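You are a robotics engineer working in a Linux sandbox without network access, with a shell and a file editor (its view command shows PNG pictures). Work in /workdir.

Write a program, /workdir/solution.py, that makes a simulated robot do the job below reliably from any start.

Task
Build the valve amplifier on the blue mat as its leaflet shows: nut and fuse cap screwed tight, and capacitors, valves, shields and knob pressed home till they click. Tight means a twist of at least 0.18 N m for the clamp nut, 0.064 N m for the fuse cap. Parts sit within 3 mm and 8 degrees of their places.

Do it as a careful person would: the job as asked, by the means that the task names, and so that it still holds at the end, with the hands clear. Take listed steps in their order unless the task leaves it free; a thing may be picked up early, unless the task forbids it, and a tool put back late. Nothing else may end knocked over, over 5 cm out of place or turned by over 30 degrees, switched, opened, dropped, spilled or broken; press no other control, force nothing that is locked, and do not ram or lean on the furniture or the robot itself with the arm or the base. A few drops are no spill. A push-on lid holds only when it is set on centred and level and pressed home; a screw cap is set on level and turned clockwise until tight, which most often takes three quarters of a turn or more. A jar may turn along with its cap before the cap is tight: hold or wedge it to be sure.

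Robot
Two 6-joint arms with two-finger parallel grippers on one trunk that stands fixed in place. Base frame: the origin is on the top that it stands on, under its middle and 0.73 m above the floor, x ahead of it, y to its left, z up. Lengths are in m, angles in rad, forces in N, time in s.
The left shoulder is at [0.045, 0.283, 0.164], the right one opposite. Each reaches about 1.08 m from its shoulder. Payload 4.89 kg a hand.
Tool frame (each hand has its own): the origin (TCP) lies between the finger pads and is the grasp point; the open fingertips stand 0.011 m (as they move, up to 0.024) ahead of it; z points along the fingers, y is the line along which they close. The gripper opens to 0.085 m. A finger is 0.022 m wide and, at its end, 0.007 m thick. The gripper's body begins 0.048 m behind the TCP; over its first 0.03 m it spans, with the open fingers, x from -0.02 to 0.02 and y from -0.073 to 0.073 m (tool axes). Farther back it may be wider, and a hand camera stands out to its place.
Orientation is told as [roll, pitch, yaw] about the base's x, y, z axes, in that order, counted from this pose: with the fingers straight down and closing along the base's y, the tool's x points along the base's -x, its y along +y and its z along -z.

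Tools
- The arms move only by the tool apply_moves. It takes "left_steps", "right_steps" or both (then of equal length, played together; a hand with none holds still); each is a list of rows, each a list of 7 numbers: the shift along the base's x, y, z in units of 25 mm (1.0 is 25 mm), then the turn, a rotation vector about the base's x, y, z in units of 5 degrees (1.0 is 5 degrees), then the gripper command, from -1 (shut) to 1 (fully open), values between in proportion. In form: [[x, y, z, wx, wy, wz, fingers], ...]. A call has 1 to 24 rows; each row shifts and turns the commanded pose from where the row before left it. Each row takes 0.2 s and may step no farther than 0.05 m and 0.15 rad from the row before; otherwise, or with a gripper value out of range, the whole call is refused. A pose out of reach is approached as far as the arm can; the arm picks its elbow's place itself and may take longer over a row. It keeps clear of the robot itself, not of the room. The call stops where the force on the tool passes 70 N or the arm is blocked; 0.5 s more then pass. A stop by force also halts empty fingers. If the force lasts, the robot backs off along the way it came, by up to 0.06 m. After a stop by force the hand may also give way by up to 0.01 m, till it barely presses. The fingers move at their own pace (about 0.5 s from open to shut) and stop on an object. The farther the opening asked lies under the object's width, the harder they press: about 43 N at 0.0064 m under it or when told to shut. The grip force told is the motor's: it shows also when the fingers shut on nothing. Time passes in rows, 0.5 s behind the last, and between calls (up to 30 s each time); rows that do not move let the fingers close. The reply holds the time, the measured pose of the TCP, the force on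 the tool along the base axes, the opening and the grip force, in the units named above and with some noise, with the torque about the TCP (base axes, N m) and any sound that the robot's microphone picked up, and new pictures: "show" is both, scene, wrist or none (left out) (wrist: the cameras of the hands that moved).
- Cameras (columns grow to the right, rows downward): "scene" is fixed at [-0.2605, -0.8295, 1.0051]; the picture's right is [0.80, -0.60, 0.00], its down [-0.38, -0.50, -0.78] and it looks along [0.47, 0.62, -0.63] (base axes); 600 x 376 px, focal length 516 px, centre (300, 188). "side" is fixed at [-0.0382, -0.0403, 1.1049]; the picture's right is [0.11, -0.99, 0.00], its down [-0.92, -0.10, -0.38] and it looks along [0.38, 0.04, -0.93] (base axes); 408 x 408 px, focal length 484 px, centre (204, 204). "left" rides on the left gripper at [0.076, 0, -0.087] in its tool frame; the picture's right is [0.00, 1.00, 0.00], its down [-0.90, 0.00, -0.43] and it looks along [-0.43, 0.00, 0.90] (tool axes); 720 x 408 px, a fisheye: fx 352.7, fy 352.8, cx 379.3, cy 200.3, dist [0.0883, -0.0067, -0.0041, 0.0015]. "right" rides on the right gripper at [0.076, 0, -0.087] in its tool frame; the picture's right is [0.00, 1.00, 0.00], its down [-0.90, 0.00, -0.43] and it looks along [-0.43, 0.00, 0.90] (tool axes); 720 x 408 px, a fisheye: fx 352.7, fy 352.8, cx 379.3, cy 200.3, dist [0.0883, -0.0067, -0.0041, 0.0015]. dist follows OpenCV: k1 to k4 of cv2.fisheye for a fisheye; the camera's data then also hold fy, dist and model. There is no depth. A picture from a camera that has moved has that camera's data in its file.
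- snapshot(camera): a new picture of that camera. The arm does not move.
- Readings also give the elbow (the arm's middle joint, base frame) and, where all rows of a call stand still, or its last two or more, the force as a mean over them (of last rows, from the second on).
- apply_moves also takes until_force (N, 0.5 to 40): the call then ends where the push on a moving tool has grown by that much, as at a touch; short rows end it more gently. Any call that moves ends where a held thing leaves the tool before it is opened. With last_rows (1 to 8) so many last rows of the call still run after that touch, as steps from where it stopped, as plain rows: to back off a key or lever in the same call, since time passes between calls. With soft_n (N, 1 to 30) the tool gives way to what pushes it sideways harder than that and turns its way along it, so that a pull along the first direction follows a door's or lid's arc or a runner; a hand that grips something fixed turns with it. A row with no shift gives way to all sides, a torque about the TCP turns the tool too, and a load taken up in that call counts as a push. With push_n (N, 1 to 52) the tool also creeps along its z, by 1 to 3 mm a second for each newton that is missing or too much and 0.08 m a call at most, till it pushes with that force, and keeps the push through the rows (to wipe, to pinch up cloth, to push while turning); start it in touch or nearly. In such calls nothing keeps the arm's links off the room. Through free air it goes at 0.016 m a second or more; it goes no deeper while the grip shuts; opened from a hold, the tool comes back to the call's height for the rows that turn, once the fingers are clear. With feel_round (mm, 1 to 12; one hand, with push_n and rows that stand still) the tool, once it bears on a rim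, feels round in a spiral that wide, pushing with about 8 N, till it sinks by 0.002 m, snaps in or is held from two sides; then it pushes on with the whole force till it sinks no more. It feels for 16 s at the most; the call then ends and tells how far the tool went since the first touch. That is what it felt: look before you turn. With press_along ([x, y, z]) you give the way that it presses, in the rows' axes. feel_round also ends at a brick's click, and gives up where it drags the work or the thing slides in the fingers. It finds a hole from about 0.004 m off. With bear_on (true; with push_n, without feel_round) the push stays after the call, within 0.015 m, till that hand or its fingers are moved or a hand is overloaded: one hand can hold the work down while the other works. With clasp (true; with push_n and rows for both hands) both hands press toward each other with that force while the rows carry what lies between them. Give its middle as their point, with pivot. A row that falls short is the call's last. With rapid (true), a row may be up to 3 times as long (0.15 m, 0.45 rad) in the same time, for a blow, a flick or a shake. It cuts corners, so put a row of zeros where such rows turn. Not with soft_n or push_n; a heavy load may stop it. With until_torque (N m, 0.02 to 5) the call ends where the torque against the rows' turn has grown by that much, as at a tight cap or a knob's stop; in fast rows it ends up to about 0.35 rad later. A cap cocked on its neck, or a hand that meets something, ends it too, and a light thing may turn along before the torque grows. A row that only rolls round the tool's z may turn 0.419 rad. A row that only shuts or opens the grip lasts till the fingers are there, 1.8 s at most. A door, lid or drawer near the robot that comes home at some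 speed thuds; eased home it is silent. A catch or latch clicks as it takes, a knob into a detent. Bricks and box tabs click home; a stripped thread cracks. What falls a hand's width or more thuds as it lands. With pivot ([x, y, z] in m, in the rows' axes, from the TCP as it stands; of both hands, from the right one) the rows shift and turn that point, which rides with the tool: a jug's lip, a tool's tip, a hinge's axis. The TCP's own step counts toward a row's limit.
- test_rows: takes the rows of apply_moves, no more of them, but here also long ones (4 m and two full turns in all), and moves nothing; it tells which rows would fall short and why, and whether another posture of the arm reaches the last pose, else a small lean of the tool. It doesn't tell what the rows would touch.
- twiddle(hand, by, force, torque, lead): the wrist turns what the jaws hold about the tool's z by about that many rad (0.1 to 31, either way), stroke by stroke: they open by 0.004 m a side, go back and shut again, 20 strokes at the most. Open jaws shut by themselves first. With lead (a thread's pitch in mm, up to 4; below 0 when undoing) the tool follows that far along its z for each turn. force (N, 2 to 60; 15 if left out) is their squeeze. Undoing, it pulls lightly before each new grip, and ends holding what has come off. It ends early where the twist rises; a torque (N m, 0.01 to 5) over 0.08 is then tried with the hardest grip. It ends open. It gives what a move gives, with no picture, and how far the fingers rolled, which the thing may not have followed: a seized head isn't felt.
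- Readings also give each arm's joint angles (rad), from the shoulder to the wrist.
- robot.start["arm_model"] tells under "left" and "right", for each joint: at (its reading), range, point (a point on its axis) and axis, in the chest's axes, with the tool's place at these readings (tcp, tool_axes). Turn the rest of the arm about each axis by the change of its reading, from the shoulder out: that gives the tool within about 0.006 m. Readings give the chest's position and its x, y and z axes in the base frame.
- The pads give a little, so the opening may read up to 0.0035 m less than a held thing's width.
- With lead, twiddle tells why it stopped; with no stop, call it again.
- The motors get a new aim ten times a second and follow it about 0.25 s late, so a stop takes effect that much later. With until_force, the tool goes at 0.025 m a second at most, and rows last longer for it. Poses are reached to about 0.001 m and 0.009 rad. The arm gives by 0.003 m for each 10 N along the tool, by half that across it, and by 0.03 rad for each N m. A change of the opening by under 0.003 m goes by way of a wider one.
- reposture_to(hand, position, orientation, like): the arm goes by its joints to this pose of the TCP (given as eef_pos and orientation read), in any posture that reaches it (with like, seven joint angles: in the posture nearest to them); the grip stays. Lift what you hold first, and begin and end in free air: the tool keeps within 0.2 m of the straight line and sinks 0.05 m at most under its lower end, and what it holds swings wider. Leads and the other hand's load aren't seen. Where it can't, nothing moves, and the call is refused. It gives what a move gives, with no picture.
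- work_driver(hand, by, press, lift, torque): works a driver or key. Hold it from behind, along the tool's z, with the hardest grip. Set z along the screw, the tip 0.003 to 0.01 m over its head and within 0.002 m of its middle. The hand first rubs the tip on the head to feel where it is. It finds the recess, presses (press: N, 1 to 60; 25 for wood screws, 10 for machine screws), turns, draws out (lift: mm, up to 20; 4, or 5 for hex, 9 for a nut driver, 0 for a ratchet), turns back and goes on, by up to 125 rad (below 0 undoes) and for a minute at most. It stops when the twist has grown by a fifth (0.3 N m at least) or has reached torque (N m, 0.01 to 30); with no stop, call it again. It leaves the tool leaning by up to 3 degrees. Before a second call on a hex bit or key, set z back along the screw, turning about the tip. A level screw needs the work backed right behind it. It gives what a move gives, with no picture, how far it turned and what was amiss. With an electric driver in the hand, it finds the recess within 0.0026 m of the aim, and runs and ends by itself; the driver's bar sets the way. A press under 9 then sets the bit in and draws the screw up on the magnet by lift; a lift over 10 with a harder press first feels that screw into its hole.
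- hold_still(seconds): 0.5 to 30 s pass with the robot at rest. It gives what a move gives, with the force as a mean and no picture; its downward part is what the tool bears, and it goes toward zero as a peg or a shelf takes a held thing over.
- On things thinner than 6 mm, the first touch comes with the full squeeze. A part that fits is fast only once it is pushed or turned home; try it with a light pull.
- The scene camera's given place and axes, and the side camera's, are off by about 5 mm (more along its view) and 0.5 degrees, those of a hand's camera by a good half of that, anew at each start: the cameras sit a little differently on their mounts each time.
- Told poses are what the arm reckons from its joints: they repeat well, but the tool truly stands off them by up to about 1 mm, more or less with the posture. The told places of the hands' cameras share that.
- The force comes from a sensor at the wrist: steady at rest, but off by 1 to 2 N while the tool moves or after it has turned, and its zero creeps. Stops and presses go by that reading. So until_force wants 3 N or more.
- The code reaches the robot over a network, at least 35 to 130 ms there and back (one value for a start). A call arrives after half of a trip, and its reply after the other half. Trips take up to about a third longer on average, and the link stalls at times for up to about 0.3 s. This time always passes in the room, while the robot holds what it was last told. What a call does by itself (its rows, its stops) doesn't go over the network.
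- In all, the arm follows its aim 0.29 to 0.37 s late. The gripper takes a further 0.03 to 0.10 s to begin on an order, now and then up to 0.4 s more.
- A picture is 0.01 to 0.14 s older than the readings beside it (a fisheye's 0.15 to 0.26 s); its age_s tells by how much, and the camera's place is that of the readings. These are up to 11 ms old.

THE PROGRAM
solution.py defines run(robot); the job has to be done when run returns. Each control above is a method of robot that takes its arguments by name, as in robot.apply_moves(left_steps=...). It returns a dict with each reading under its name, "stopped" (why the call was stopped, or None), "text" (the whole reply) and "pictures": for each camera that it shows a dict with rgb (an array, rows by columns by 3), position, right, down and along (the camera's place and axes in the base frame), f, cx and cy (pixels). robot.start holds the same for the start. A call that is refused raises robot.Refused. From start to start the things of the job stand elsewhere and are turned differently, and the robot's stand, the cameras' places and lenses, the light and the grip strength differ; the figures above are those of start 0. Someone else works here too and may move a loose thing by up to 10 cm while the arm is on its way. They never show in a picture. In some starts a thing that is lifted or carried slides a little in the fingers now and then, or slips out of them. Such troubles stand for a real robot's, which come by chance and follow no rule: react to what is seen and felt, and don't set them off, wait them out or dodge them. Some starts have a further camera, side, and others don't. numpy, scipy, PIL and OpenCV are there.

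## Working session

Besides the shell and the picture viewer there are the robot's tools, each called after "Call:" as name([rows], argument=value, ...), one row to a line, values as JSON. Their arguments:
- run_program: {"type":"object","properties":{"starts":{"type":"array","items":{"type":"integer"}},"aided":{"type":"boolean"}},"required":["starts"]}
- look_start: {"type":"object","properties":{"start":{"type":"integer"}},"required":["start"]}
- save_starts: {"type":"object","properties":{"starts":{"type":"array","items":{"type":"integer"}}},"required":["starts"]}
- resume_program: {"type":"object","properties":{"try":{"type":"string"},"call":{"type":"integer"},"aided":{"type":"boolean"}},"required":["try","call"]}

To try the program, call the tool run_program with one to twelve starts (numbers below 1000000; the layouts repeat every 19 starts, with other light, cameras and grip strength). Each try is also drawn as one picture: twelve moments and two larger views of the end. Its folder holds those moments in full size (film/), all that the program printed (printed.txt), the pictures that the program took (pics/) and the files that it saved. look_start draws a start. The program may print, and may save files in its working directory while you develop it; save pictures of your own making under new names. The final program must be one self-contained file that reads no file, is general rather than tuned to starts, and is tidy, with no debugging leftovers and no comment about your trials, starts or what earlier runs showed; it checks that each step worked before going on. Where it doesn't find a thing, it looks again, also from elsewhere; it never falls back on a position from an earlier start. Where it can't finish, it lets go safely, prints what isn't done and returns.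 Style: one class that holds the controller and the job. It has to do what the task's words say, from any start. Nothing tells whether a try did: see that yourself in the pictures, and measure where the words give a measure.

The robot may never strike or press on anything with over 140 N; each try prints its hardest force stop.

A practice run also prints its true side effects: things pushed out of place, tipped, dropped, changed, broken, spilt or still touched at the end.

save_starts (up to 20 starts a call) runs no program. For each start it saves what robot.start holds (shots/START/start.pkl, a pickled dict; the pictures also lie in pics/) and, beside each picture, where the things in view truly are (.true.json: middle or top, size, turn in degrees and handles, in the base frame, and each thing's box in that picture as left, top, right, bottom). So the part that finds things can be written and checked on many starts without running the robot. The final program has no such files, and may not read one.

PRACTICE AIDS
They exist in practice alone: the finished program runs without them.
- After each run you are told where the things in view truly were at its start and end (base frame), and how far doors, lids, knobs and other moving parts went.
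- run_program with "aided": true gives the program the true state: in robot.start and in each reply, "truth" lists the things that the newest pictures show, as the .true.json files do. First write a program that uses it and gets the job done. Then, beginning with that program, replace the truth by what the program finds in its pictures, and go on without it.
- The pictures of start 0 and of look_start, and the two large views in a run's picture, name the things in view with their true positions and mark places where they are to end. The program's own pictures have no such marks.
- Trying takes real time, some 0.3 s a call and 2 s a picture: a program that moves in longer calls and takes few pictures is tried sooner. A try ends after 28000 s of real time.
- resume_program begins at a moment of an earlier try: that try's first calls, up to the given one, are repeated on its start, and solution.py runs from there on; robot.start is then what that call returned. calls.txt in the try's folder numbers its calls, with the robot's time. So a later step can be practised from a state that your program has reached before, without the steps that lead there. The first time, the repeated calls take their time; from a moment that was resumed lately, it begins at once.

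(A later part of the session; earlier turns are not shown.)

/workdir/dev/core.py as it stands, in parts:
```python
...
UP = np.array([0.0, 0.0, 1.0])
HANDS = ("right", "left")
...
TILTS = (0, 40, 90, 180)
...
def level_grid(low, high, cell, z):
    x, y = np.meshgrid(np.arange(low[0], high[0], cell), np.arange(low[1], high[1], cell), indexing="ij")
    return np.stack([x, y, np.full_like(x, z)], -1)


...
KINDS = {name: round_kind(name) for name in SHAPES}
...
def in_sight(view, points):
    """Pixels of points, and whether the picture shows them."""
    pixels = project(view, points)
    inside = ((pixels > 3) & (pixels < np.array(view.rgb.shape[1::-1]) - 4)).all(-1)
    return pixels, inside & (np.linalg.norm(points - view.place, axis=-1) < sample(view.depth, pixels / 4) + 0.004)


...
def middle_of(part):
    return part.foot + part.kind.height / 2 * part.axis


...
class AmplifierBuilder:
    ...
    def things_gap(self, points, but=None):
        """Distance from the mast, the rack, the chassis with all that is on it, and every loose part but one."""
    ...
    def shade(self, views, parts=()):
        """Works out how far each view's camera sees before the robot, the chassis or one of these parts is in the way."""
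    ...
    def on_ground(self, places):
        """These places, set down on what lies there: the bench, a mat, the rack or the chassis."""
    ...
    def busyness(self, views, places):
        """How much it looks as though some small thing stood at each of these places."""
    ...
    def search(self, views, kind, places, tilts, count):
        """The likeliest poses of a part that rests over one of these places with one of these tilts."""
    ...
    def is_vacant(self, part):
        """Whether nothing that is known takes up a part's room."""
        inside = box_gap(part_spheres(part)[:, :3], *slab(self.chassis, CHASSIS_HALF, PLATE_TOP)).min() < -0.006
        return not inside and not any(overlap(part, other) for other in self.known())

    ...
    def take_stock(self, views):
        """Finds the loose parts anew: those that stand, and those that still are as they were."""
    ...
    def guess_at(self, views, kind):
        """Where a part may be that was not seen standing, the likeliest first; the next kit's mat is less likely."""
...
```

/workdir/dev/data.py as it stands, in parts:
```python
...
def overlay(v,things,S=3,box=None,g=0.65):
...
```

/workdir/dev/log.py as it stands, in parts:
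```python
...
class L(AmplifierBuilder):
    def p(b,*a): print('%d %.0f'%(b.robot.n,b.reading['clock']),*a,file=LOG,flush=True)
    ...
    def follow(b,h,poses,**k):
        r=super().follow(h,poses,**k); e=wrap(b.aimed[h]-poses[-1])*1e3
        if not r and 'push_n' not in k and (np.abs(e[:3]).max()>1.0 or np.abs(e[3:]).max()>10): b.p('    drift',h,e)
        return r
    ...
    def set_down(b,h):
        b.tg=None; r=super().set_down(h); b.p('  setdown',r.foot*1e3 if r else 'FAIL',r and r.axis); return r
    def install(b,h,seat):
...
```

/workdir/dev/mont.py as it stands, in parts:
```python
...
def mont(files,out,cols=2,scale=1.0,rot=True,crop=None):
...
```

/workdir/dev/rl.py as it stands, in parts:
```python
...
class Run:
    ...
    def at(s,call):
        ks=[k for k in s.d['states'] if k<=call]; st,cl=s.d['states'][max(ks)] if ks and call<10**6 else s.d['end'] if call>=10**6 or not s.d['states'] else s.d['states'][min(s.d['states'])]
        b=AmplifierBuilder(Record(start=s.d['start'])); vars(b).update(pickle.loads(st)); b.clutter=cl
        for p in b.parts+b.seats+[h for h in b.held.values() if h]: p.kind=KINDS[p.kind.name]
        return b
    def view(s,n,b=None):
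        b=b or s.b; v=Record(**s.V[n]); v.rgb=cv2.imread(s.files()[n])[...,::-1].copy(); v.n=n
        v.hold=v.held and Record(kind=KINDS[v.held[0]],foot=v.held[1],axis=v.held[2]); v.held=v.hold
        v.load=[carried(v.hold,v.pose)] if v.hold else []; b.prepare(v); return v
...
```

```bash
cd /workdir; for s in 61 62 64 66 67 70 72 74; do echo "== $s"; grep -E "FAIL|MISFIT|GONE|NEW|DETOUR|pop|thud|CRASH|examine|PRESSED|drift|NOTRAVEL|setdown|left the" runs/022_start$s/log.txt | cut -c1-170; done
```

```text
== 61
68 142   examine v 19 2 fuse cap [ 332.3 -103.6   12.5] 90 s0.59 -> [324.4 -80.1  13.3] s0.68 err [ 0.3 -1.   0.9] tilt 87/90
73 184     drift right [0.  1.4 0.4 0.  0.  0. ]
75 185   examine v 21 2 large valve [ 508.  -164.9    9.3] 40 s0.18 -> [ 481.9 -161.3    9.3] s0.20 err [ 174.6 -117.9   21.6] tilt 40/91
81 197   examine v 23 2 large valve [509.8 -39.4   9.3] 40 s0.16 -> [503.6 -27.    9.3] s0.21 err [166.6  -9.   21.6] tilt 40/91
84 204 NOTRAVEL right [-0.05, -0.28, 0.13, 0.0, -0.5, -1.26] [-0.1, -0.45, 0.13, 0.0, -0.5, 6.96]
84 204 NOTRAVEL right [-0.05, -0.28, 0.13, 0.0, -0.5, -1.26] [-0.12, -0.42, 0.13, 0.0, -0.5, 6.66]
87 208   examine v 25 2 large valve [   7.9 -401.4   14.4] 90 s0.20 -> [  28.4 -362.4   14.4] s0.12 err [-105.3 -265.4  -22.6] tilt 90/0
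87 208 NOTRAVEL right [-0.13, -0.39, 0.13, -0.0, -0.5, 0.08] [-0.11, -0.47, 0.13, 0.0, -0.5, 7.08]
87 208 NOTRAVEL right [-0.13, -0.39, 0.13, -0.0, -0.5, 0.08] [-0.13, -0.45, 0.13, 0.0, -0.5, 6.78]
87 208 NOTRAVEL right [-0.13, -0.39, 0.13, -0.0, -0.5, 0.08] [-0.08, -0.49, 0.13, 0.0, -0.5, 7.38]
92 222   examine v 27 1 large valve [ -10.1 -424.1   14.4] 90 s0.19 -> [   6.3 -379.8    9.3] s0.25 err [-119.4 -264.8    0.6] tilt 40/0
94 230     drift right [ 0.   1.7 -1.2  0.   0.  -2.2]
98 239     drift right [-1.5  0.   0.   0.   0.   0. ]
100 241   examine v 28 2 large valve [ 252.1 -399.5   11.2] 40 s0.19 -> [ 260.2 -327.5   16.4] s0.19 err [ 158.7 -248.5  -20.6] tilt 90/0
107 257   examine v 30 2 large valve [ 210.7 -396.9   16.3] 90 s0.18 -> [ 211.6 -399.3   16.3] s0.10 err [ 146.2 -277.7  -20.7] tilt 90/0
111 269   examine v 32 1 large valve [  25.7 -349.1    9.3] 40 s0.18 -> [  66.5 -350.3    9.3] s0.24 err [ -46.6 -213.3    0.6] tilt 40/0
118 285   examine v 33 2 large valve [ 190.7 -391.8   11.2] 40 s0.17 -> [ 181.9 -407.7   16.3] s0.20 err [  87.4 -255.4  -20.7] tilt 90/0
139 340   setdown FAIL None
162 378   setdown FAIL None
175 402 NOTRAVEL left [0.33, 0.13, 0.64, -0.0, 0.0, -2.07] [0.44, 0.29, 0.64, 0.0, 0.0, -1.57]
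217 639   setdown FAIL None
241 680   setdown FAIL None
241 680 PICK fuse cap [324.4 -80.1  13.3] right DETOUR (x0.0 z18.6 a-0.0) risk 2.3
249 696   PICKFAIL w30.8 g0
249 696 PICK fuse cap [ 332.1 -102.8   12.5] right DETOUR (x0.0 z18.6 a180.0) risk 2.7
257 714   PICKFAIL w31.3 g0
293 800 NOTRAVEL left [0.44, 0.29, 0.64, 0.0, 0.0, -1.57] [-0.12, 0.08, 0.14, 0.0, -0.25, 0.32]
293 800 NOTRAVEL left [0.44, 0.29, 0.64, 0.0, 0.0, -1.57] [-0.14, 0.05, 0.17, 0.0, -0.25, 0.62]
293 800 NOTRAVEL left [0.44, 0.29, 0.64, 0.0, 0.0, -1.57] [-0.15, 0.09, 0.12, 0.0, -0.5, 0.02]
293 800 NOTRAVEL left [0.44, 0.29, 0.64, 0.0, 0.0, -1.57] [-0.15, 0.07, 0.17, 0.0, -0.25, 0.32]
293 800 NOTRAVEL right [0.44, -0.29, 0.64, 0.0, 0.0, 1.57] [-0.12, -0.0, 0.15, 0.0, -0.5, 1.22]
293 800 NOTRAVEL right [0.44, -0.29, 0.64, 0.0, 0.0, 1.57] [-0.15, 0.01, 0.15, 0.0, -0.5, 0.92]
293 800 NOTRAVEL right [0.44, -0.29, 0.64, 0.0, 0.0, 1.57] [-0.09, 0.14, 0.14, 0.0, -0.25, 4.96]
296 815   examine v 62 1 large valve [-105.8  104.2    9.2] 40 s0.27 -> [-88.3 120.1   9.3] s0.15 err [-167.5  229.2    0.6] tilt 40/0
298 826     drift right [-1.2 -1.3  0.   0.   0.   0. ]
304 835   examine v 63 2 large valve [510.6 -55.9   9.2] 40 s0.21 -> [504. -52.  -0.] s0.21 err [173. -11.  21.] tilt 0/91
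311 851   examine v 65 2 large valve [ 497.  -169.     9.3] 40 s0.15 -> [ 501.6 -177.8    9.3] s0.20 err [ 170.5 -113.    21.6] tilt 40/91
317 865   examine v 67 2 large valve [504.5 -18.2   9.2] 40 s0.14 -> [496.4  -9.6   0. ] s0.13 err [165.4  31.4  21. ] tilt 0/91
326 887   examine v 69 2 large valve [55.8 11.3 -0. ] 0 s0.13 -> [35.7  4.1  0. ] s0.33 err [-66.3 120.1   0. ] tilt 0/0
334 908   examine v 71 2 large valve [ 299.6 -394.1   16.4] 90 s0.22 -> [ 302.2 -389.6   16.4] s0.18 err [ 163.2 -274.5  -20.6] tilt 90/0
340 928     drift right [0.  1.2 0.  0.  0.  0. ]
342 929   examine v 73 2 large valve [ 252.1 -394.8   11.3] 46 s0.21 -> [ 257.2 -407.9   16.5] s0.19 err [ 154.7 -254.9  -20.5] tilt 90/0
349 946   examine v 75 2 large valve [ -34.5 -293.     9.2] 40 s0.10 -> [   5.7 -288.8    9.3] s0.04 err [-100.8 -196.2    0.6] tilt 40/0
349 946 PICK fuse cap [323.5 -78.8  15. ] right DETOUR (x3.5 z30.0 a-60.0) risk 4.1
351 960     drift right [ 1.1 -0.   0.   0.   0.   0. ]
359 977   PICKFAIL w26.4 g0
359 977 PICK fuse cap [ 331.1 -103.5   12.5] right DETOUR (x0.0 z18.6 a180.0) risk 2.6
367 993   PICKFAIL w31.3 g0
367 993 PICK fuse cap [323.6 -78.9  14.4] right DETOUR (x0.0 z18.6 a-0.0) risk 3.1
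375 1011   PICKFAIL w31.3 g0
411 1096 NOTRAVEL left [0.44, 0.29, 0.64, 0.0, -0.0, -1.57] [-0.12, 0.09, 0.14, 0.0, -0.25, 0.27]
411 1096 NOTRAVEL left [0.44, 0.29, 0.64, 0.0, -0.0, -1.57] [-0.14, 0.06, 0.17, 0.0, -0.25, 0.57]
411 1096 NOTRAVEL left [0.44, 0.29, 0.64, 0.0, -0.0, -1.57] [-0.15, 0.1, 0.12, 0.0, -0.5, -0.03]
411 1096 NOTRAVEL left [0.44, 0.29, 0.64, 0.0, -0.0, -1.57] [-0.15, 0.08, 0.17, 0.0, -0.25, 0.27]
411 1096 NOTRAVEL right [0.44, -0.29, 0.64, -0.0, 0.0, 1.57] [-0.12, 0.0, 0.15, 0.0, -0.5, 1.17]
411 1096 NOTRAVEL right [0.44, -0.29, 0.64, -0.0, 0.0, 1.57] [-0.15, 0.02, 0.15, 0.0, -0.5, 0.87]
411 1096 NOTRAVEL right [0.44, -0.29, 0.64, -0.0, 0.0, 1.57] [-0.1, 0.13, 0.14, 0.0, -0.25, 5.21]
414 1110   examine v 94 1 large valve [-105.4  106.1    9.2] 40 s0.32 -> [-89.1  78.6   9.3] s0.19 err [-168.4  201.5    0.6] tilt 40/0
422 1131   examine v 95 2 large valve [510.7 -55.4   9.3] 40 s0.21 -> [503.9 -52.4   0. ] s0.21 err [172.9 -11.4  21. ] tilt 0/91
429 1146   examine v 97 2 large valve [ 497.2 -169.     9.2] 40 s0.15 -> [ 501.2 -162.7    1.1] s0.22 err [ 171.7 -120.1   22. ] tilt 3/91
435 1159   examine v 99 2 large valve [503.8 -17.8   9.3] 40 s0.14 -> [477.7  11.7   9.2] s0.12 err [163.4  35.8  21.6] tilt 40/91
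449 1196   examine v 101 3 large valve [55.5  7.7 -0. ] 0 s0.13 -> [30.8 43.9 14.4] s0.26 err [-68.  123.1 -22.3] tilt 90/0
456 1212   examine v 104 2 large valve [ 299.8 -394.3   16.4] 90 s0.22 -> [ 301.3 -395.3   16.4] s0.12 err [ 162.3 -278.6  -20.7] tilt 90/0
458 1223     drift right [0. 1. 0. 0. 0. 0.]
463 1230   examine v 106 2 large valve [ 194.4 -392.4   11.2] 40 s0.19 -> [ 194.2 -411.9   16.3] s0.15 err [  92.2 -258.9  -20.7] tilt 90/0
466 1236 NOTRAVEL right [-0.02, -0.28, 0.13, -0.0, -0.5, -1.51] [-0.11, -0.42, 0.13, 0.0, -0.5, 6.72]
469 1240   examine v 108 2 large valve [  20.  -399.8   14.4] 90 s0.19 -> [   6.6 -436.3   14.4] s0.22 err [ -93.9 -283.3  -22.6] tilt 90/0
469 1240 PICK fuse cap [ 332.5 -103.    12.4] right DETOUR (x0.0 z18.6 a180.0) risk 2.4
477 1261   PICKFAIL w31.3 g0
477 1261 PICK fuse cap [323.7 -78.9  14.5] right DETOUR (x0.0 z18.6 a-0.0) risk 3.1
485 1280   PICKFAIL w31.6 g0
== 62
53 89     drift left [-1.5  0.6  0.   0.   0.   0. ]
82 168   setdown FAIL None
104 208   setdown FAIL None
104 208 PICK nut [196.7 388.6   2.2] right DETOUR (x2.2 z33.0 a-10.0) risk 0.5
105 213 NOTRAVEL right [0.44, -0.29, 0.64, -0.0, -0.0, 1.57] [0.22, 0.41, 0.1, 0.0, -0.25, 3.7]
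105 213 NOTRAVEL right [0.44, -0.29, 0.64, -0.0, -0.0, 1.57] [0.23, 0.4, 0.1, 0.0, -0.25, 3.5]
107 222     drift right [ 0.  -1.3  0.2  0.   0.   0. ]
126 256   setdown [370. 390.   2.] [0. 0. 1.]
176 498   setdown FAIL None
200 537   setdown FAIL None
237 690   setdown FAIL None
257 724   setdown FAIL None
257 724 PICK capacitor [-28.6  80.3   0.1] left DETOUR (x5.7 z53.3 a-10.0) risk 0.4
258 729 NOTRAVEL left [0.44, 0.29, 0.64, -0.0, 0.0, -1.57] [-0.09, 0.08, 0.14, 0.0, -0.25, -0.01]
278 772   setdown [310. -70.   2.] [0. 0. 1.]
299 806   setdown FAIL None
319 842   setdown FAIL None
343 886   setdown FAIL None
363 931     drift right [0.  0.  6.6 0.  0.  0. ]
364 933     drift right [ 0.   0.  -6.6  0.   0.   0. ]
364 933   MISFIT ('shield', -50, -33, 0)
370 945     drift right [ 0.  0. -1.  0.  0.  0.]
373 951   setdown FAIL None
373 951 PICK shield [84.3  4.   0. ] right DETOUR (x-12.5 z42.2 a30.0) risk 0.5
393 995   setdown [190. -70.   2.] [0. 0. 1.]
414 1033   setdown FAIL None
435 1069   setdown FAIL None
458 1116   setdown FAIL None
479 1152   setdown FAIL None
== 64
53 83     drift left [-1.3  0.   0.   0.   0.   0. ]
68 136   examine v 19 2 small valve [502.9 210.4   6.6] 40 s0.35 -> [497.4 203.2   0. ] s0.17 err [ 89.4 422.2  -2.5] tilt 0/0
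76 155   examine v 21 2 small valve [ 326.8 -301.4   12.3] 90 s0.34 -> [ 327.4 -299.5   12.3] s0.46 err [1.1 0.8 0.3] tilt 90/90
76 155 PICK transformer [154.2 328.9   0.2] right DETOUR (x3.8 z26.8 a-20.0) risk 0.5
90 185 NOTRAVEL left [0.33, 0.13, 0.64, -0.0, 0.0, -2.07] [0.44, 0.29, 0.64, 0.0, 0.0, -1.57]
99 209   setdown [330. 310.   0.] [0. 0. 1.]
119 247   setdown FAIL None
139 281   setdown FAIL None
189 519   setdown FAIL None
213 558   setdown FAIL None
213 558 PICK fuse cap [ 40.9 -65.9  -0.1] right DETOUR (x5.1 z35.1 a-20.0) risk 0.9
232 597   setdown [290. 210.   2.] [0. 0. 1.]
267 738   setdown FAIL None
288 774   setdown FAIL None
308 810   setdown FAIL None
329 845   setdown FAIL None
329 845 PICK small valve [ 327.4 -299.5   12.3] right DETOUR (x18.4 z36.5 a-50.0) risk 1.0
349 888   setdown [ 390. -230.    2.] [0. 0. 1.]
370 920   setdown FAIL None
391 966   MISFIT ('shield', -50, -33, 0)
401 983   setdown FAIL None
422 1022   setdown FAIL None
422 1022 PICK large valve [98.6 28.1  0.4] right DETOUR (x-6.9 z59.9 a10.0) risk 0.4
441 1058   setdown [290. 210.   2.] [0. 0. 1.]
461 1090   setdown FAIL None
474 1112 NOTRAVEL left [0.33, 0.13, 0.64, 0.0, 0.0, -2.07] [0.44, 0.29, 0.64, 0.0, 0.0, -1.57]
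485 1131   setdown FAIL None
505 1166   setdown FAIL None
== 66
56 88     drift left [1.1 0.  0.6 0.  0.  0. ]
69 143   examine v 19 2 small valve [ 213.5 -291.7   12.2] 90 s0.39 -> [ 213.9 -293.    13.1] s0.36 err [ 0.6 -0.5  0.9] tilt 90/91
78 165   examine v 21 2 small valve [501.6 215.    6.6] 40 s0.29 -> [499.  221.1   6.6] s0.14 err [326.5 414.8  -1.8] tilt 40/0
86 184   examine v 23 2 small valve [ 214.6 -296.9    1.6] 7 s0.27 -> [ 224.8 -292.6   12.3] s0.20 err [-12.6  26.9   0.3] tilt 90/91
93 197   examine v 25 2 small valve [ 225.5 -394.1   12.3] 90 s0.34 -> [ 224.7 -393.7   12.2] s0.30 err [ 38.2 -74.9   0.2] tilt 90/91
99 207   examine v 27 2 small valve [ 190.9 -400.6    8.6] 40 s0.28 -> [ 186.6 -395.1    8.6] s0.24 err [ -9.  -77.8  16.1] tilt 40/91
107 228   examine v 29 2 small valve [59.4 14.1 -0. ] 0 s0.17 -> [ 56.4 -18.5   6.6] s0.25 err [-99.2 203.1  -1.8] tilt 40/0
116 250   examine v 31 2 small valve [ 191.5 -345.6    8.6] 40 s0.25 -> [ 223.5 -317.4    8.6] s0.20 err [-4.8  2.1 16.2] tilt 40/91
124 267   examine v 33 2 small valve [ 244.4 -395.3    8.6] 40 s0.24 -> [ 274.9 -394.2    8.6] s0.21 err [ 47.  -80.4  16.1] tilt 40/91
127 280     drift right [ 0. -1.  0.  0.  0.  0.]
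138 298 NOTRAVEL left [0.16, 0.03, 0.64, -0.0, 0.0, -2.57] [0.44, 0.29, 0.64, 0.0, 0.0, -1.57]
151 326   setdown FAIL None
171 359   setdown FAIL None
184 381   PICKFAIL w40.9 g0
214 431     drift right [1.1 0.  0.  0.  0.  0. ]
228 469   PICKFAIL w41.2 g0
272 554   PICKFAIL w40.9 g0
272 554 PICK nut [313.4 218.6   8.2] right DETOUR (x-4.3 z32.4 a20.0) risk 0.4
291 591   setdown [310. 210.   2.] [0. 0. 1.]
340 824   setdown FAIL None
364 860   setdown FAIL None
364 860 PICK fuse cap [ 469.7 -303.4    2. ] right DETOUR (x-9.5 z41.5 a0.0) risk 0.8
383 896   setdown [ 350. -250.    2.] [0. 0. 1.]
420 1044   setdown FAIL None
440 1074   setdown FAIL None
440 1074 PICK capacitor [85.9 -7.1 -0. ] right DETOUR (x-11.5 z40.7 a30.0) risk 0.5
460 1117   setdown [ 270. -230.    2.] [0. 0. 1.]
480 1150   setdown FAIL None
501 1184   setdown FAIL None
501 1184 PICK small valve [ 213.9 -293.    13.1] left DETOUR (x23.6 z25.2 a-80.0) risk 1.2
504 1198     drift left [0.  0.  1.3 0.  0.  0.1]
515 1215 NOTRAVEL right [0.33, -0.13, 0.64, 0.0, 0.0, 2.07] [0.44, -0.29, 0.64, 0.0, 0.0, 1.57]
524 1236   setdown [ 244.5 -230.    12.3] [1. 0. 0.]
524 1236 PICK small valve [ 244.5 -230.    12.3] left DETOUR (x18.4 z36.5 a-50.0) risk 0.6
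529 1246     drift left [ 0.   0.  -1.1  0.   0.   0. ]
544 1277   setdown [ 310. -230.    2.] [0. 0. 1.]
544 1277 NOTRAVEL right [0.16, -0.03, 0.64, -0.0, 0.0, 2.57] [0.44, -0.29, 0.64, 0.0, 0.0, 1.57]
567 1316   setdown FAIL None
567 1316 PICK shield [ 161.2 -294.2    2.8] left DETOUR (x0.0 z45.6 a0.0) risk 0.7
568 1319 NOTRAVEL left [0.21, -0.06, 0.16, 0.0, -0.01, -0.99] [0.19, -0.3, 0.11, 0.0, -0.25, -3.45]
580 1340 NOTRAVEL right [0.33, -0.13, 0.64, -0.0, 0.0, 2.07] [0.44, -0.29, 0.64, 0.0, 0.0, 1.57]
581 1344     drift left [0.  1.2 0.2 0.  0.  0. ]
583 1349     drift left [ 0.  -0.2  1.   0.   0.   0. ]
589 1362   setdown [ 270. -230.    2.] [0. 0. 1.]
610 1400   setdown FAIL None
610 1400 PICK shield [140.3 -19.5   1.9] left DETOUR (x0.0 z55.6 a0.0) risk 0.4
629 1437   setdown [ 270. -230.    2.] [0. 0. 1.]
650 1474   setdown FAIL None
652 1483     drift right [ 0.  -0.2  1.4 -1.   0.   0. ]
664 1503     drift right [ 1.3 -0.2  0.   0.   0.   0. ]
672 1515   setdown FAIL None
693 1550   setdown FAIL None
706 1575     drift right [ 0.  -1.2  0.   0.   0.   0. ]
714 1586   setdown FAIL None
== 67
63 140     drift right [ 0.  -0.9  1.3  0.   0.   0. ]
69 150   examine v 19 2 small valve [ 401.6 -100.3    8.1] 40 s0.49 -> [401.4 -99.9   8.3] s0.48 err [-0.8  0.4  1.8] tilt 40/40
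69 150 PICK transformer [104.4 -39.4   0.1] right DETOUR (x-3.8 z26.8 a20.0) risk 0.4
81 183      -> the held thing left the tool  at [131.5 -47.5  87.9] F [-0.2 -0.3 -0.3] w0.0 
82 184   PICKFAIL w0.0 g30
140 316   setdown FAIL None
161 354   setdown FAIL None
210 602   setdown FAIL None
235 644   setdown FAIL None
270 793   setdown FAIL None
291 833   setdown FAIL None
311 868   setdown FAIL None
332 905   setdown FAIL None
332 905 PICK small valve [401.4 -99.9   8.3] right DETOUR (x-15.4 z39.4 a40.0) risk 0.8
351 946   setdown [350. 150.   2.] [0. 0. 1.]
372 982   setdown FAIL None
394 1025   setdown FAIL None
394 1025 PICK shield [ 190.9 -141.2    1.8] right DETOUR (x0.0 z45.6 a0.0) risk 0.5
413 1064   setdown [170. -50.   0.] [0. 0. 1.]
434 1103   setdown FAIL None
455 1138   setdown FAIL None
475 1174   setdown FAIL None
495 1212   setdown FAIL None
== 70
67 136   examine v 19 2 small valve [409.   92.6  12.4] 90 s0.29 -> [408.6  93.1  13.4] s0.42 err [-1.8  0.5  0.6] tilt 88/91
91 200   setdown FAIL None
113 241   setdown FAIL None
126 265 NOTRAVEL left [0.16, 0.03, 0.64, -0.0, 0.0, -2.57] [0.44, 0.29, 0.64, 0.0, 0.0, -1.57]
165 492   setdown FAIL None
187 525   setdown FAIL None
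226 682   setdown FAIL None
246 716   setdown FAIL None
267 752   setdown FAIL None
287 787   setdown FAIL None
287 787 PICK small valve [408.6  93.1  13.4] right DETOUR (x-24.0 z21.0 a90.0) risk 0.7
307 832   setdown [292.  232.   12.3] [0.7 0.7 0. ]
307 832 PICK small valve [292.  232.   12.3] left DETOUR (x18.4 z36.5 a-50.0) risk 0.5
308 837     drift right [-1.2  0.   0.  -3.  -1.   0. ]
328 880   setdown [330. 290.   2.] [0. 0. 1.]
349 914   setdown FAIL None
370 952   setdown FAIL None
391 990   setdown FAIL None
412 1026   setdown FAIL None
432 1077     drift left [-0.7  0.  -3.6  0.   0.   0. ]
434 1080     drift left [0.4 5.  0.3 0.  8.  0. ]
434 1080   setdown FAIL None
455 1117   setdown FAIL None
== 72
68 139   examine v 19 2 large valve [415.7 228.   14.4] 90 s0.49 -> [415.1 227.9  14.6] s0.49 err [-0.1  0.5  0.6] tilt 90/91
68 139 PICK transformer [348.2 220.1   2.2] left DETOUR (x0.0 z27.4 a0.0) risk 0.5
69 146     drift left [0.  1.1 0.5 0.  0.  0.6]
87 178   setdown [310. 270.   0.] [0. 0. 1.]
109 223   setdown FAIL None
122 250 NOTRAVEL left [0.33, 0.13, 0.64, 0.0, 0.0, -2.07] [0.44, 0.29, 0.64, 0.0, 0.0, -1.57]
123 254      -> the held thing left the tool  togo 98.8 off [124.9 -99.2] F [-4.8 -1.4 -2.6] w0.0 HEARD thud
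123 254 NOTRAVEL right [0.3, -0.15, 0.2, 0.01, 0.01, 0.0] [0.3, -0.15, 0.2, 0.0, -0.0, 0.0]
123 254   MISFIT ('dish', 12, 30, 28)
123 254   setdown FAIL None
163 359 NOTRAVEL right [-0.08, 0.13, 0.35, 0.0, -0.5, -0.97] [-0.08, 0.13, 0.1, 0.0, -0.5, -0.97]
163 359 CRASH Traceback (most recent call last):
    seen.append(self.examine(guesses[0]))
  File "solution.py", line 1742, in examine
    n=len(VIEWS); r=super().examine(g); b.p('  examine v',n,len(VIEWS)-n,g.kind.name,g.foot*1e3,'%.0f s%.2f ->'%(lean_of(g.axis),g.score),r.foot*1e3,'s%.2f'%r.score,b.tru
  File "solution.py", line 1215, in examine
== 74
66 145     drift left [ 0.4 -0.3  1.   0.   0.   0. ]
68 146   examine v 19 2 small valve [380.6 424.6  10.3] 90 s0.53 -> [380.9 425.9  10.4] s0.50 err [0.1 0.1 0.4] tilt 90/91
69 151     drift left [ 1.2 -0.2  0.   0.   0.   0. ]
79 168   PICKFAIL w70.4 g0
88 188     drift left [0.  0.  1.4 0.  0.  0. ]
102 233   setdown FAIL None
103 237 NOTRAVEL right [0.44, -0.29, 0.64, -0.0, 0.0, 1.57] [0.15, 0.28, 0.1, 0.0, 0.0, 3.04]
103 237 NOTRAVEL right [0.44, -0.29, 0.64, -0.0, 0.0, 1.57] [0.15, 0.27, 0.1, 0.0, 0.0, 2.84]
103 237 NOTRAVEL right [0.44, -0.29, 0.64, -0.0, 0.0, 1.57] [0.15, 0.27, 0.1, 0.0, 0.0, 2.64]
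116 267 NOTRAVEL left [0.16, 0.03, 0.64, 0.0, 0.0, -2.57] [0.44, 0.29, 0.64, 0.0, 0.0, -1.57]
127 288   setdown FAIL None
177 530   setdown FAIL None
179 538     drift right [ 1.3 -0.2  0.   0.   0.   0. ]
200 572   setdown FAIL None
236 721   setdown FAIL None
257 757   setdown FAIL None
279 797   setdown FAIL None
300 834   setdown FAIL None
300 834 PICK small valve [380.9 425.9  10.4] left DETOUR (x-20.8 z33.0 a60.0) risk 0.5
303 848     drift left [ 0.  -1.4  0.   0.   0.   0. ]
322 892   setdown [332.  352.   12.3] [0.7 0.7 0. ]
322 892 PICK small valve [332.  352.   12.3] left DETOUR (x18.4 z36.5 a-50.0) risk 0.4
342 938   setdown [390. 390.   2.] [0. 0. 1.]
364 982   setdown FAIL None
385 1026     drift left [0.  0.  5.7 0.  0.  0. ]
386 1028     drift left [-0.1  0.  -5.4  0.   0.   0. ]
386 1028   MISFIT ('shield', -50, -33, 0)
395 1046   setdown FAIL None
417 1086   setdown FAIL None
437 1122   setdown FAIL None
457 1158   setdown FAIL None
478 1195   setdown FAIL None
```

```bash
cd /workdir; python3 - <<'E'
s=open('dev/log.py').read()
s=s.replace("b.tg=None; r=super().set_down(h); b.p(","b.tg=None; had=b.held[h]; r=super().set_down(h); had and b.p(")
s=s.replace("np.abs(e[:3]).max()>1.0 or np.abs(e[3:]).max()>10","np.abs(e[:3]).max()>2.2 or np.abs(e[3:]).max()>15")
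open('dev/log.py','w').write(s)
E
sed -i '/setdown FAIL None/d' runs/022_start*/log.txt
echo 66; awk '$1>=171 && $1<=291' runs/022_start66/log.txt | grep -v NOTRAVEL | cut -c1-330; echo 70; awk '$1>=412 && $1<=436' runs/022_start70/log.txt | cut -c1-200;  echo 74; awk '$1>=66 && $1<=92' runs/022_start74/log.txt | grep -v SURVEY | cut -c1-200; cat dev/tc.py; cat dev/rl.py
```

```text
66
171 359   INSTALLED ('dish', 12, 30, 28)
171 359 PICK nut [337.  111.    2.1] right direct (x0.0 z33.1 a0.0) risk 0.5
178 371   locate v [41, 42] moved [0.5 0.1 0.1] s0.44 err [0.5 0.1 0.2] tilt 0/0 cpu 1 
184 381   PICKFAIL w40.9 g0
214 431     drift right [1.1 0.  0.  0.  0.  0. ]
220 442 SURVEY True cpu 15 fuse [ 381 -116] 0 s0.40; shield [141 -20] 4 s0.79; capacitor [ 274 -193] 0 s0.74; capacitor [86 -7] 0 s0.71; fuse cap [ 469 -303] 0 s0.71; shield [ 162 -294] 5 s0.71; large valve [ 374 -172] 0 s0.67; knob [ 430 -230] 0 s0.62; small valve [ 163 -208] 0 s0.52; large valve [363 308] 0 s0.51; nut [316 208
220 442 PICK nut [316.5 208.5   2. ] right direct (x0.0 z33.1 a0.0) risk 0.4
227 466   locate v [54, 55] moved [-2.7 10.5  6.2] s0.61 err [ 0.6 -0.6  0.5] tilt 51/51 cpu 1 
228 469   PICKFAIL w41.2 g0
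263 521 SURVEY True cpu 17 fuse [ 382 -116] 0 s0.40; knob [ 430 -230] 0 s0.76; shield [ 161 -294] 6 s0.75; shield [140 -20] 4 s0.74; capacitor [ 274 -193] 0 s0.71; fuse cap [ 470 -303] 0 s0.68; capacitor [86 -7] 0 s0.67; large valve [ 374 -172] 1 s0.63; small valve [ 163 -207] 0 s0.54; large valve [364 308] 0 s0.53; nut [316 209
263 521 PICK nut [316.3 208.8   2. ] right direct (x0.0 z33.1 a0.0) risk 0.4
271 552   locate v [67, 68] moved [-2.8  9.8  6.2] s0.60 err [ 0.3 -0.9  0.5] tilt 51/51 cpu 1 
272 554   PICKFAIL w40.9 g0
272 554 PICK nut [313.4 218.6   8.2] right DETOUR (x-4.3 z32.4 a20.0) risk 0.4
279 568   locate v [69, 70] moved [ 0.5 -0.6 -0.4] s0.62 err [ 0.8 -1.4  0.1] tilt 51/51 cpu 1 
284 576   picked w26.7 g44
288 587     until_force=3 -> FORCE  at [314.4 216.5  35.2] F [0.5 0.1 0. ] w26.7 
291 591   setdown [310. 210.   2.] [0. 0. 1.]
291 591 PICK nut [310. 210.   2.] right direct (x0.0 z33.1 a0.0) risk 0.4
70
412 1026   INSTALLED ('large valve', -106, -33, 0)
412 1026 PICK large valve [360.2 372.8   0.1] left direct (x0.0 z60.5 a0.0) risk 0.4
419 1039   locate v [61, 62] moved [ 0.4 -1.9  0.2] s0.64 err [-0.4 -0.1  0.3] tilt 0/0 cpu 1 
424 1049   picked w28.1 g29
428 1055   chassis v 63 True moved [-0.   0.5] s0.58 err [-0.5  1.4] hold err [-0.6 -0.3  9.5] tilt 0/1
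430 1058     until_force=3 -> FORCE  togo 10.3 off [-0.3 -0.3] F [ 1.6 -3.9 -5.9] w27.6 HEARD snap
431 1076     push_n=14 feel_round=3 ->   togo 9.1 off [-0.3  0.1] F [ -0.9 -18.6   4.1] w27.6 
432 1077     drift left [-0.7  0.  -3.6  0.   0.   0. ]
434 1080     drift left [0.4 5.  0.3 0.  8.  0. ]
434 1080   INSTALLED ('large valve', 106, -33, 0)
434 1080 PICK knob [ 480.9 -187.2    2.1] left direct (x0.0 z28.6 a0.0) risk 0.4
74
66 145     drift left [ 0.4 -0.3  1.   0.   0.   0. ]
68 146   examine v 19 2 small valve [380.6 424.6  10.3] 90 s0.53 -> [380.9 425.9  10.4] s0.50 err [0.1 0.1 0.4] tilt 90/91
68 146 PICK transformer [296.7 495.1   0.2] left direct (x0.0 z27.4 a0.0) risk 0.7
69 151     drift left [ 1.2 -0.2  0.   0.   0.   0. ]
75 160   locate v [21, 22] moved [ 0.4 -0.5  0.1] s0.48 err [ 0.1 -0.4  0.3] tilt 0/0 cpu 1 
77 165     until_force=4 -> row 8 (row 8: the arm would meet the robot's body; short by 0.003 m and 0.0 rad)  at [297.1 494.3  30.4] F [-1.3 -0.5 -0.9] w70.4 
79 168   PICKFAIL w70.4 g0
79 168 PICK transformer [297.1 494.6   0.3] left direct (x0.0 z27.4 a0.0) risk 0.7
86 182   locate v [23, 24] moved [-0.6 -0.1  0.1] s0.50 err [-0.5 -0.5  0.5] tilt 0/0 cpu 1 
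88 188     drift left [0.  0.  1.4 0.  0.  0. ]
91 192   picked w55.3 g36
from rl import *
np.set_printoptions(precision=1)
R=Run(sys.argv[1]); a,z=int(sys.argv[2]),int(sys.argv[3]); names=sys.argv[4:]
for c in R.d['trace'][a-1:z]:
    x=c['r']; h=c['hand']
    if h+'_eef_pos' not in x or c['name']=='hold_still' and 0: print(c['n'],c['name']); continue
    p=np.array(x[h+'_eef_pos']); T=[t for t in x.get('truth') or [] if TRUE.get(t['name']) in names]
    T=sorted(T,key=lambda t:np.linalg.norm(p-t['centre']))[:len(names)]
    print(c['n'],c['name'][:5],h[0],c['args'] or '',p*1e3,np.degrees(x[h+'_orientation']),'F',np.array(x[h+'_wrist_force']),'w%.1f'%(1e3*x[h+'_gripper_width']),(x['stopped'] or '')[:60],x.get('heard') or '',[(np.array(t['centre'])*1e3).round(1).tolist()+[t['tilt']] for t in T],[x[k][:60] for k in x if 'reach' in k] or '')
from data import *
def rundir(r): return sorted(glob.glob(f'/workdir/runs/{r}' if '_' in str(r) else f'/workdir/runs/*_start{r}'))[-1]
class Run:
    def __init__(s,r):
        s.dir=[d for d in sorted(glob.glob(f'/workdir/runs/{r}' if '_' in str(r) else f'/workdir/runs/*_start{r}')) if os.path.exists(d+'/log.pkl')][-1]; s.d=pickle.load(open(s.dir+'/log.pkl','rb')); s.V=s.d['views']; s.b=s.at(10**6)
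    def at(s,call):
        ks=[k for k in s.d['states'] if k<=call]; st,cl=s.d['states'][max(ks)] if ks and call<10**6 else s.d['end'] if call>=10**6 or not s.d['states'] else s.d['states'][min(s.d['states'])]
        b=AmplifierBuilder(Record(start=s.d['start'])); vars(b).update(pickle.loads(st)); b.clutter=cl
        for p in b.parts+b.seats+[h for h in b.held.values() if h]: p.kind=KINDS[p.kind.name]
        return b
    def view(s,n,b=None):
        b=b or s.b; v=Record(**s.V[n]); v.rgb=cv2.imread(s.files()[n])[...,::-1].copy(); v.n=n
        v.hold=v.held and Record(kind=KINDS[v.held[0]],foot=v.held[1],axis=v.held[2]); v.held=v.hold
        v.load=[carried(v.hold,v.pose)] if v.hold else []; b.prepare(v); return v
    def files(s):
        F=sorted((f for f in glob.glob(s.dir+'/pics/*.png') if '/000_' not in f),key=lambda f:int(os.path.basename(f).split('_')[0])); assert len(F)>=len(s.V),(len(F),len(s.V)); return F[len(F)-len(s.V):]
def parts_of(v): return [Record(kind=KINDS[n],foot=f,axis=a) for n,f,a in v.parts]
```

```bash
cd /workdir; awk '$1>=109' runs/022_start72/log.txt | cut -c1-250 | head -12; cd dev; OMP_NUM_THREADS=1 python3 tc.py 72 119 124 dish | cut -c1-260; cat data.py; cat mont.py
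```

```text
109 223   INSTALLED ('transformer', 12, 30, 0)
109 223 PICK dish [114.1 206.8   0.2] right direct (x0.0 z24.4 a0.0) risk 0.5
117 242   locate v [26, 27] moved [-0.2  0.2 -0.2] s0.48 err [-0.1 -0.  -0.5] tilt 0/0 cpu 1 
122 250   picked w45.6 g41
122 250 NOTRAVEL left [0.33, 0.13, 0.64, 0.0, 0.0, -2.07] [0.44, 0.29, 0.64, 0.0, 0.0, -1.57]
123 254      -> the held thing left the tool  togo 98.8 off [124.9 -99.2] F [-4.8 -1.4 -2.6] w0.0 HEARD thud
123 254 NOTRAVEL right [0.3, -0.15, 0.2, 0.01, 0.01, 0.0] [0.3, -0.15, 0.2, 0.0, -0.0, 0.0]
123 254   MISFIT ('dish', 12, 30, 28)
163 359      -> row 5 (row 5: the arm would meet the other arm; short by 0.026 m and 0.0 rad)  at [-76.  127.4 351.5] F [-5.5 -3.2 -4.3] w85.3 
163 359 NOTRAVEL right [-0.08, 0.13, 0.35, 0.0, -0.5, -0.97] [-0.08, 0.13, 0.1, 0.0, -0.5, -0.97]
163 359 CRASH Traceback (most recent call last):
  File "solution.py", line 1762, in run
119 apply r {'until_force': 4} [114.7 207.4  24.8] [  0.    0.1 107.5] F [0.  0.2 0.3] w59.8   [[114.0, 207.0, 5.0, 0]] 
120 apply r  [114.7 207.3  24.9] [  0.    0.1 107.5] F [0.1 0.  0.4] w45.6   [[114.0, 207.0, 5.0, 0]] 
121 apply r  [114.5 207.4  68. ] [  0.    0.1 107.5] F [ 0.2  0.  -0.6] w45.6   [[114.0, 207.0, 48.0, 0]] 
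122 apply r  [114.4 207.3 124.4] [  0.    0.1 107.5] F [-0.2  0.  -0.8] w45.6   [[114.0, 206.0, 104.0, 0]] 
123 apply r  [ 299.5 -148.3  199.9] [0.5 0.5 0.1] F [-4.8 -1.4 -2.6] w0.0 stopped in row 14 (right hand): the held thing left the tool thud [[289.0, -128.0, 24.0, 90]] 
124 apply r  [ 439.  -292.4  644.7] [-0.3 -0.3 90. ] F [-0.3  0.3 -0.7] w0.0   [[289.0, -128.0, 24.0, 90]] 
import sys,glob,pickle,time,os; sys.path.insert(0,'/workdir/dev')
from mont import *
from core import *
def load(s):
    f=sorted(glob.glob(f'/workdir/runs/*_start{s}/data.pkl'))[-1]
    d=pickle.load(open(f,'rb')); d['views']=[Record(**v) for v in d['views']]
    if 'things' in d:
      for v in d['views']:
        for t in getattr(v,'truth',None) or []:
            if t['name'] in ['amplifier chassis','ring transformer','clamp dish','cartridge fuse','clamp nut','fuse cap','can capacitor','small valve','valve shield','large valve','volume knob'] and not any(u['name']==t['name'] and np.linalg.norm(np.subtract(u['centre'],t['centre']))<0.005 for u in d['things']): d['things'].append(t)
    return d
def bgr(rgb,g=0.65): return np.ascontiguousarray((255*(rgb[...,::-1]/255.)**g).astype('uint8'))
STARTS=[20,21,22,23,24,26,27,28,29,31,32,34,36,37,38]
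def plane(view,o,u,v,ur,vr,res,grid=None,gamma=0.6):
    a=np.arange(ur[0],ur[1],res); b=np.arange(vr[1],vr[0],-res)
    P=np.array(o)+a[None,:,None]*np.array(u)+b[:,None,None]*np.array(v)
    uv=project(view,P).astype('f4'); im=bgr(cv2.remap(view.rgb,uv[...,0],uv[...,1],cv2.INTER_CUBIC),gamma)
    if grid:
        ov=im.copy(); xs=np.arange(np.ceil(ur[0]/grid),ur[1]/grid)*grid; ys=np.arange(np.ceil(vr[0]/grid),vr[1]/grid)*grid
        for x in xs: i=int(round((x-ur[0])/res)); cv2.line(ov,(i,0),(i,len(b)),(0,255,0),1)
        for y in ys: i=int(round((vr[1]-y)/res)); cv2.line(ov,(0,i),(len(a),i),(0,255,0),1)
        im=cv2.addWeighted(im,.85,ov,.15,0)
        for x in xs: cv2.putText(im,'%d'%round(x*1000),(int((x-ur[0])/res)+1,len(b)-3),0,.33,(0,255,255))
        for y in ys: cv2.putText(im,'%d'%round(y*1000),(1,int((vr[1]-y)/res)-1),0,.33,(0,255,255))
    return im
np.set_printoptions(precision=2,suppress=True,linewidth=180)
def setup(s):
    d=load(s); b=AmplifierBuilder(Record(start=d['start']))
    for v in d['views']:
        if not hasattr(v,'told_focal'): v.idle_pose=b.park_pose(OTHER[v.hand],0.0); v.told_focal,v.told_centre,v.told_dist=v.focal,v.centre,np.array(v.dist)
        v.load=[]; b.prepare(v)
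    return d,b,lambda *tags:[v for v in d['views'] if v.tag in tags]
def overlay(v,things,S=3,box=None,g=0.65):
    im=bgr(v.rgb,g); x0=y0=0
    if box is not None:
        c,r=box; x0,y0=int(c[0]-r),int(c[1]-r); im=cv2.warpAffine(im,np.float32([[1,0,-x0],[0,1,-y0]]),(2*r,2*r))
    im=cv2.resize(im,None,fx=S,fy=S,interpolation=cv2.INTER_CUBIC)
    for t in things:
        px,n,l=traced(v,*outline(t,v.place))
        for p in px[l>0.3]: cv2.circle(im,tuple(np.rint(((p-[x0,y0])+.5)*S-.5).astype(int).tolist()),1,(0,255,0),-1)
    return im
TRUE={'ring transformer':'transformer','clamp dish':'dish','clamp nut':'nut','cartridge fuse':'fuse','fuse cap':'fuse cap','can capacitor':'capacitor','small valve':'small valve','valve shield':'shield','large valve':'large valve','volume knob':'knob'}
def calibrated(s,tags):
    d=load(s); b=AmplifierBuilder(Record(start=d['start'])); b.mount,b.white,b.chassis,b.mat=pickle.load(open('/workdir/dev/cal.pkl','rb'))[s]
    b.rack=pickle.load(open(f'/workdir/dev/scene{s}.pkl','rb'))[2]; vs=[v for v in d['views'] if v.tag in tags]
    for v in vs:
        if not hasattr(v,'told_focal'): v.idle_pose=b.park_pose(OTHER[v.hand],0.0); v.told_focal,v.told_centre,v.told_dist=v.focal,v.centre,np.array(v.dist)
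        v.load=[]; b.prepare(v)
    return d,b,vs
def true_part(t): return Record(kind=KINDS[TRUE[t['name']]],foot=np.array([*t['centre'][:2],t['foot_top_z'][0]]),axis=UP)
import sys,cv2,numpy as np
def mont(files,out,cols=2,scale=1.0,rot=True,crop=None):
    ims=[]
    for f in files:
        im=cv2.imread(f) if isinstance(f,str) else f
        if crop: im=im[crop[1]:crop[3],crop[0]:crop[2]]
        if rot: im=im[::-1,::-1]
        ims.append(cv2.resize(np.ascontiguousarray(im),None,fx=scale,fy=scale,interpolation=cv2.INTER_CUBIC if scale>1 else cv2.INTER_AREA))
    h=max(i.shape[0] for i in ims); w=max(i.shape[1] for i in ims)
    W=np.zeros((h*((len(ims)+cols-1)//cols),w*cols,3),np.uint8)
    for k,i in enumerate(ims): W[h*(k//cols):h*(k//cols)+i.shape[0],w*(k%cols):w*(k%cols)+i.shape[1]]=i
    cv2.imwrite(out,W)
```

View /workdir/runs/022_start72/film.png

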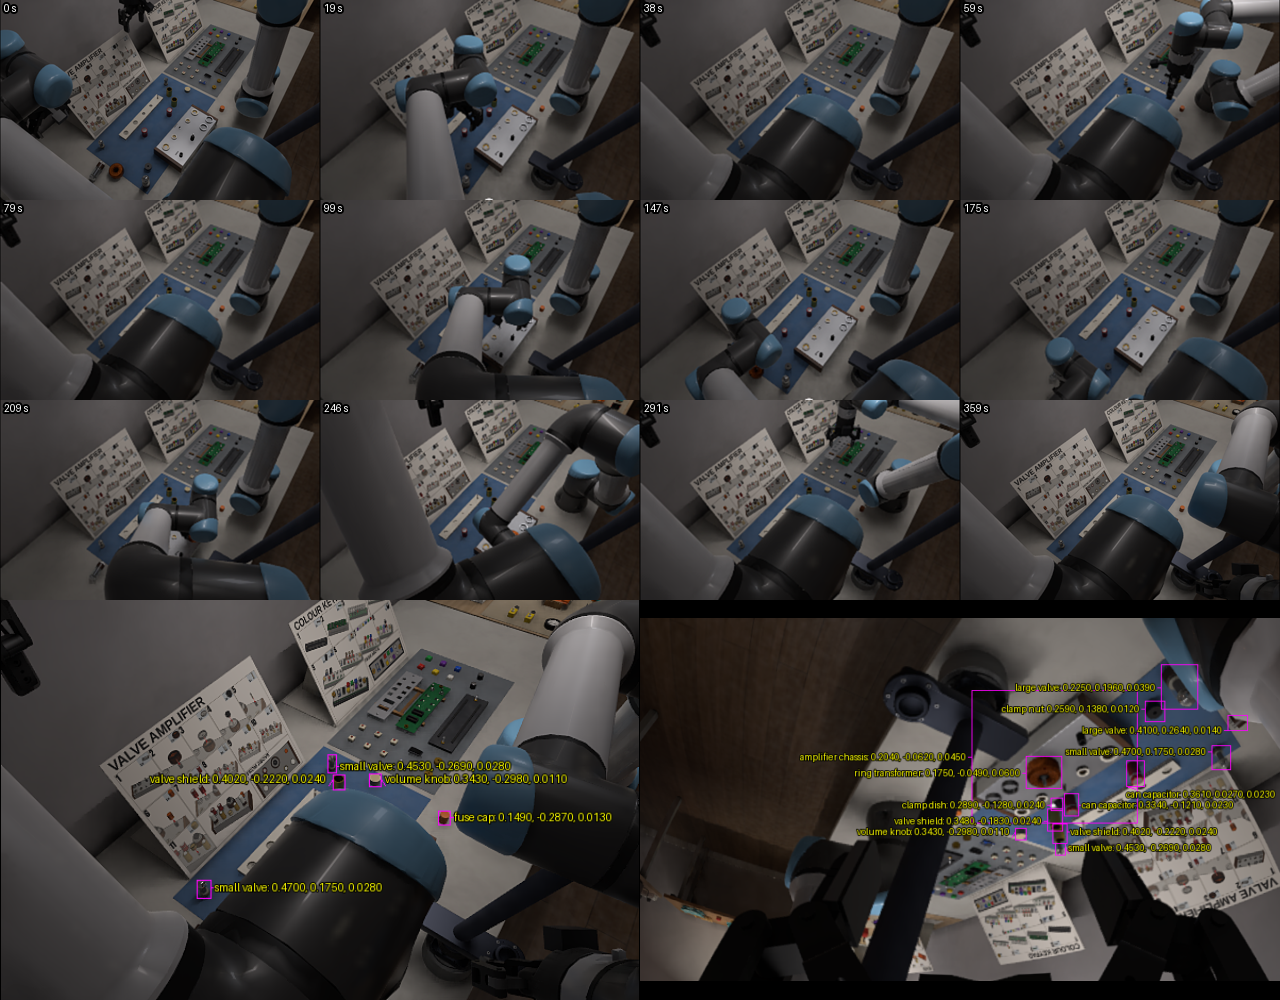

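```bash
cd /workdir/dev; cat > u1.py <<'E'
from rl import *
s,call,name=sys.argv[1],int(sys.argv[2]),sys.argv[3]; P=np.array(eval(sys.argv[4]))
R=Run(s); b=R.at(call+200); 
ns=[n for n,v in enumerate(R.V) if 'survey' in v['tag'] and 'examine' not in v['tag'] and call<=v['call']<call+66]
vs=[R.view(n,b) for n in ns]
b.held={h:None for h in HANDS}
b.shade(vs); b.parts=[]; b.take_stock(vs)
print([(p.kind.name,np.rint(p.foot*1e3).tolist(),round(p.score,2)) for p in b.parts])
k=KINDS[name]
places=b.on_ground(level_grid(P-0.012,P+0.013,0.004,0.0)).reshape(-1,3)
print('busy',b.busyness(vs,places).max(),'gap',b.things_gap(places+0.008*UP).max())
F=b.search(vs,k,places,TILTS,4)
for g in F: print(middle_of(g)*1e3,g.axis,g.score,b.is_vacant(g))
G=b.guess_at(vs,k)
for g in G[:6]: print('guess',middle_of(g)*1e3,g.axis,g.score)
ims=[]
for v in vs:
    px,ok=in_sight(v,P[None]); 
    if (px>0).all() and (px<[720,408]).all(): ims.append(overlay(v,F[:1] if len(sys.argv)>5 else [],3,(px[0],45)))
mont(ims[:15],'/workdir/pics/a.png',5,rot=False)
E
rm -f ../pics/a.png; OMP_NUM_THREADS=1 python3 u1.py 72 124 dish "[0.289,-0.128,0.024]"
```

```text
[('fuse', [431.0, -166.0, 6.0], 0.4), ('shield', [403.0, -222.0, 2.0], np.float64(0.82)), ('knob', [343.0, -298.0, 2.0], np.float64(0.81)), ('shield', [349.0, -183.0, 2.0], np.float64(0.79)), ('fuse cap', [149.0, -288.0, 0.0], np.float64(0.76)), ('capacitor', [334.0, -121.0, 2.0], np.float64(0.75)), ('capacitor', [362.0, 27.0, 2.0], np.float64(0.73)), ('nut', [259.0, 138.0, 2.0], np.float64(0.65)), ('large valve', [225.0, 196.0, 4.0], np.float64(0.61)), ('small valve', [454.0, -269.0, 2.0], np.float64(0.55)), ('small valve', [470.0, 175.0, 2.0], np.float64(0.52))]
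busy 0.3638679689689757 gap 0.0294662557265292
[ 289.52 -127.53   25.02] [0.16 0.99 0.  ] 0.41653642113818445 True
[ 289.48 -127.5    24.98] [-0.16 -0.99  0.  ] 0.39431269779811373 True
[ 288.54 -117.1    25.06] [0.28 0.96 0.  ] 0.14789936211905227 True
[ 288.87 -128.67   20.19] [0.16 0.62 0.77] 0.12673460708384338 True
guess [-38.71  71.82  17.61] [-0.7  -0.    0.71] 0.5123575496620899
guess [-38.71  56.11  17.69] [-0.71 -0.    0.71] 0.4940347844793168
guess [-39.68 164.21  18.23] [-0.64 -0.03  0.77] 0.4496915786033283
guess [ 289.52 -127.52   25.02] [0.16 0.99 0.  ] 0.41673503703753584
guess [-38.72  44.1   17.6 ] [-0.71 -0.    0.71] 0.40423067231469917
guess [ 289.48 -127.5    24.98] [-0.16 -0.99  0.  ] 0.39432676716345505
```

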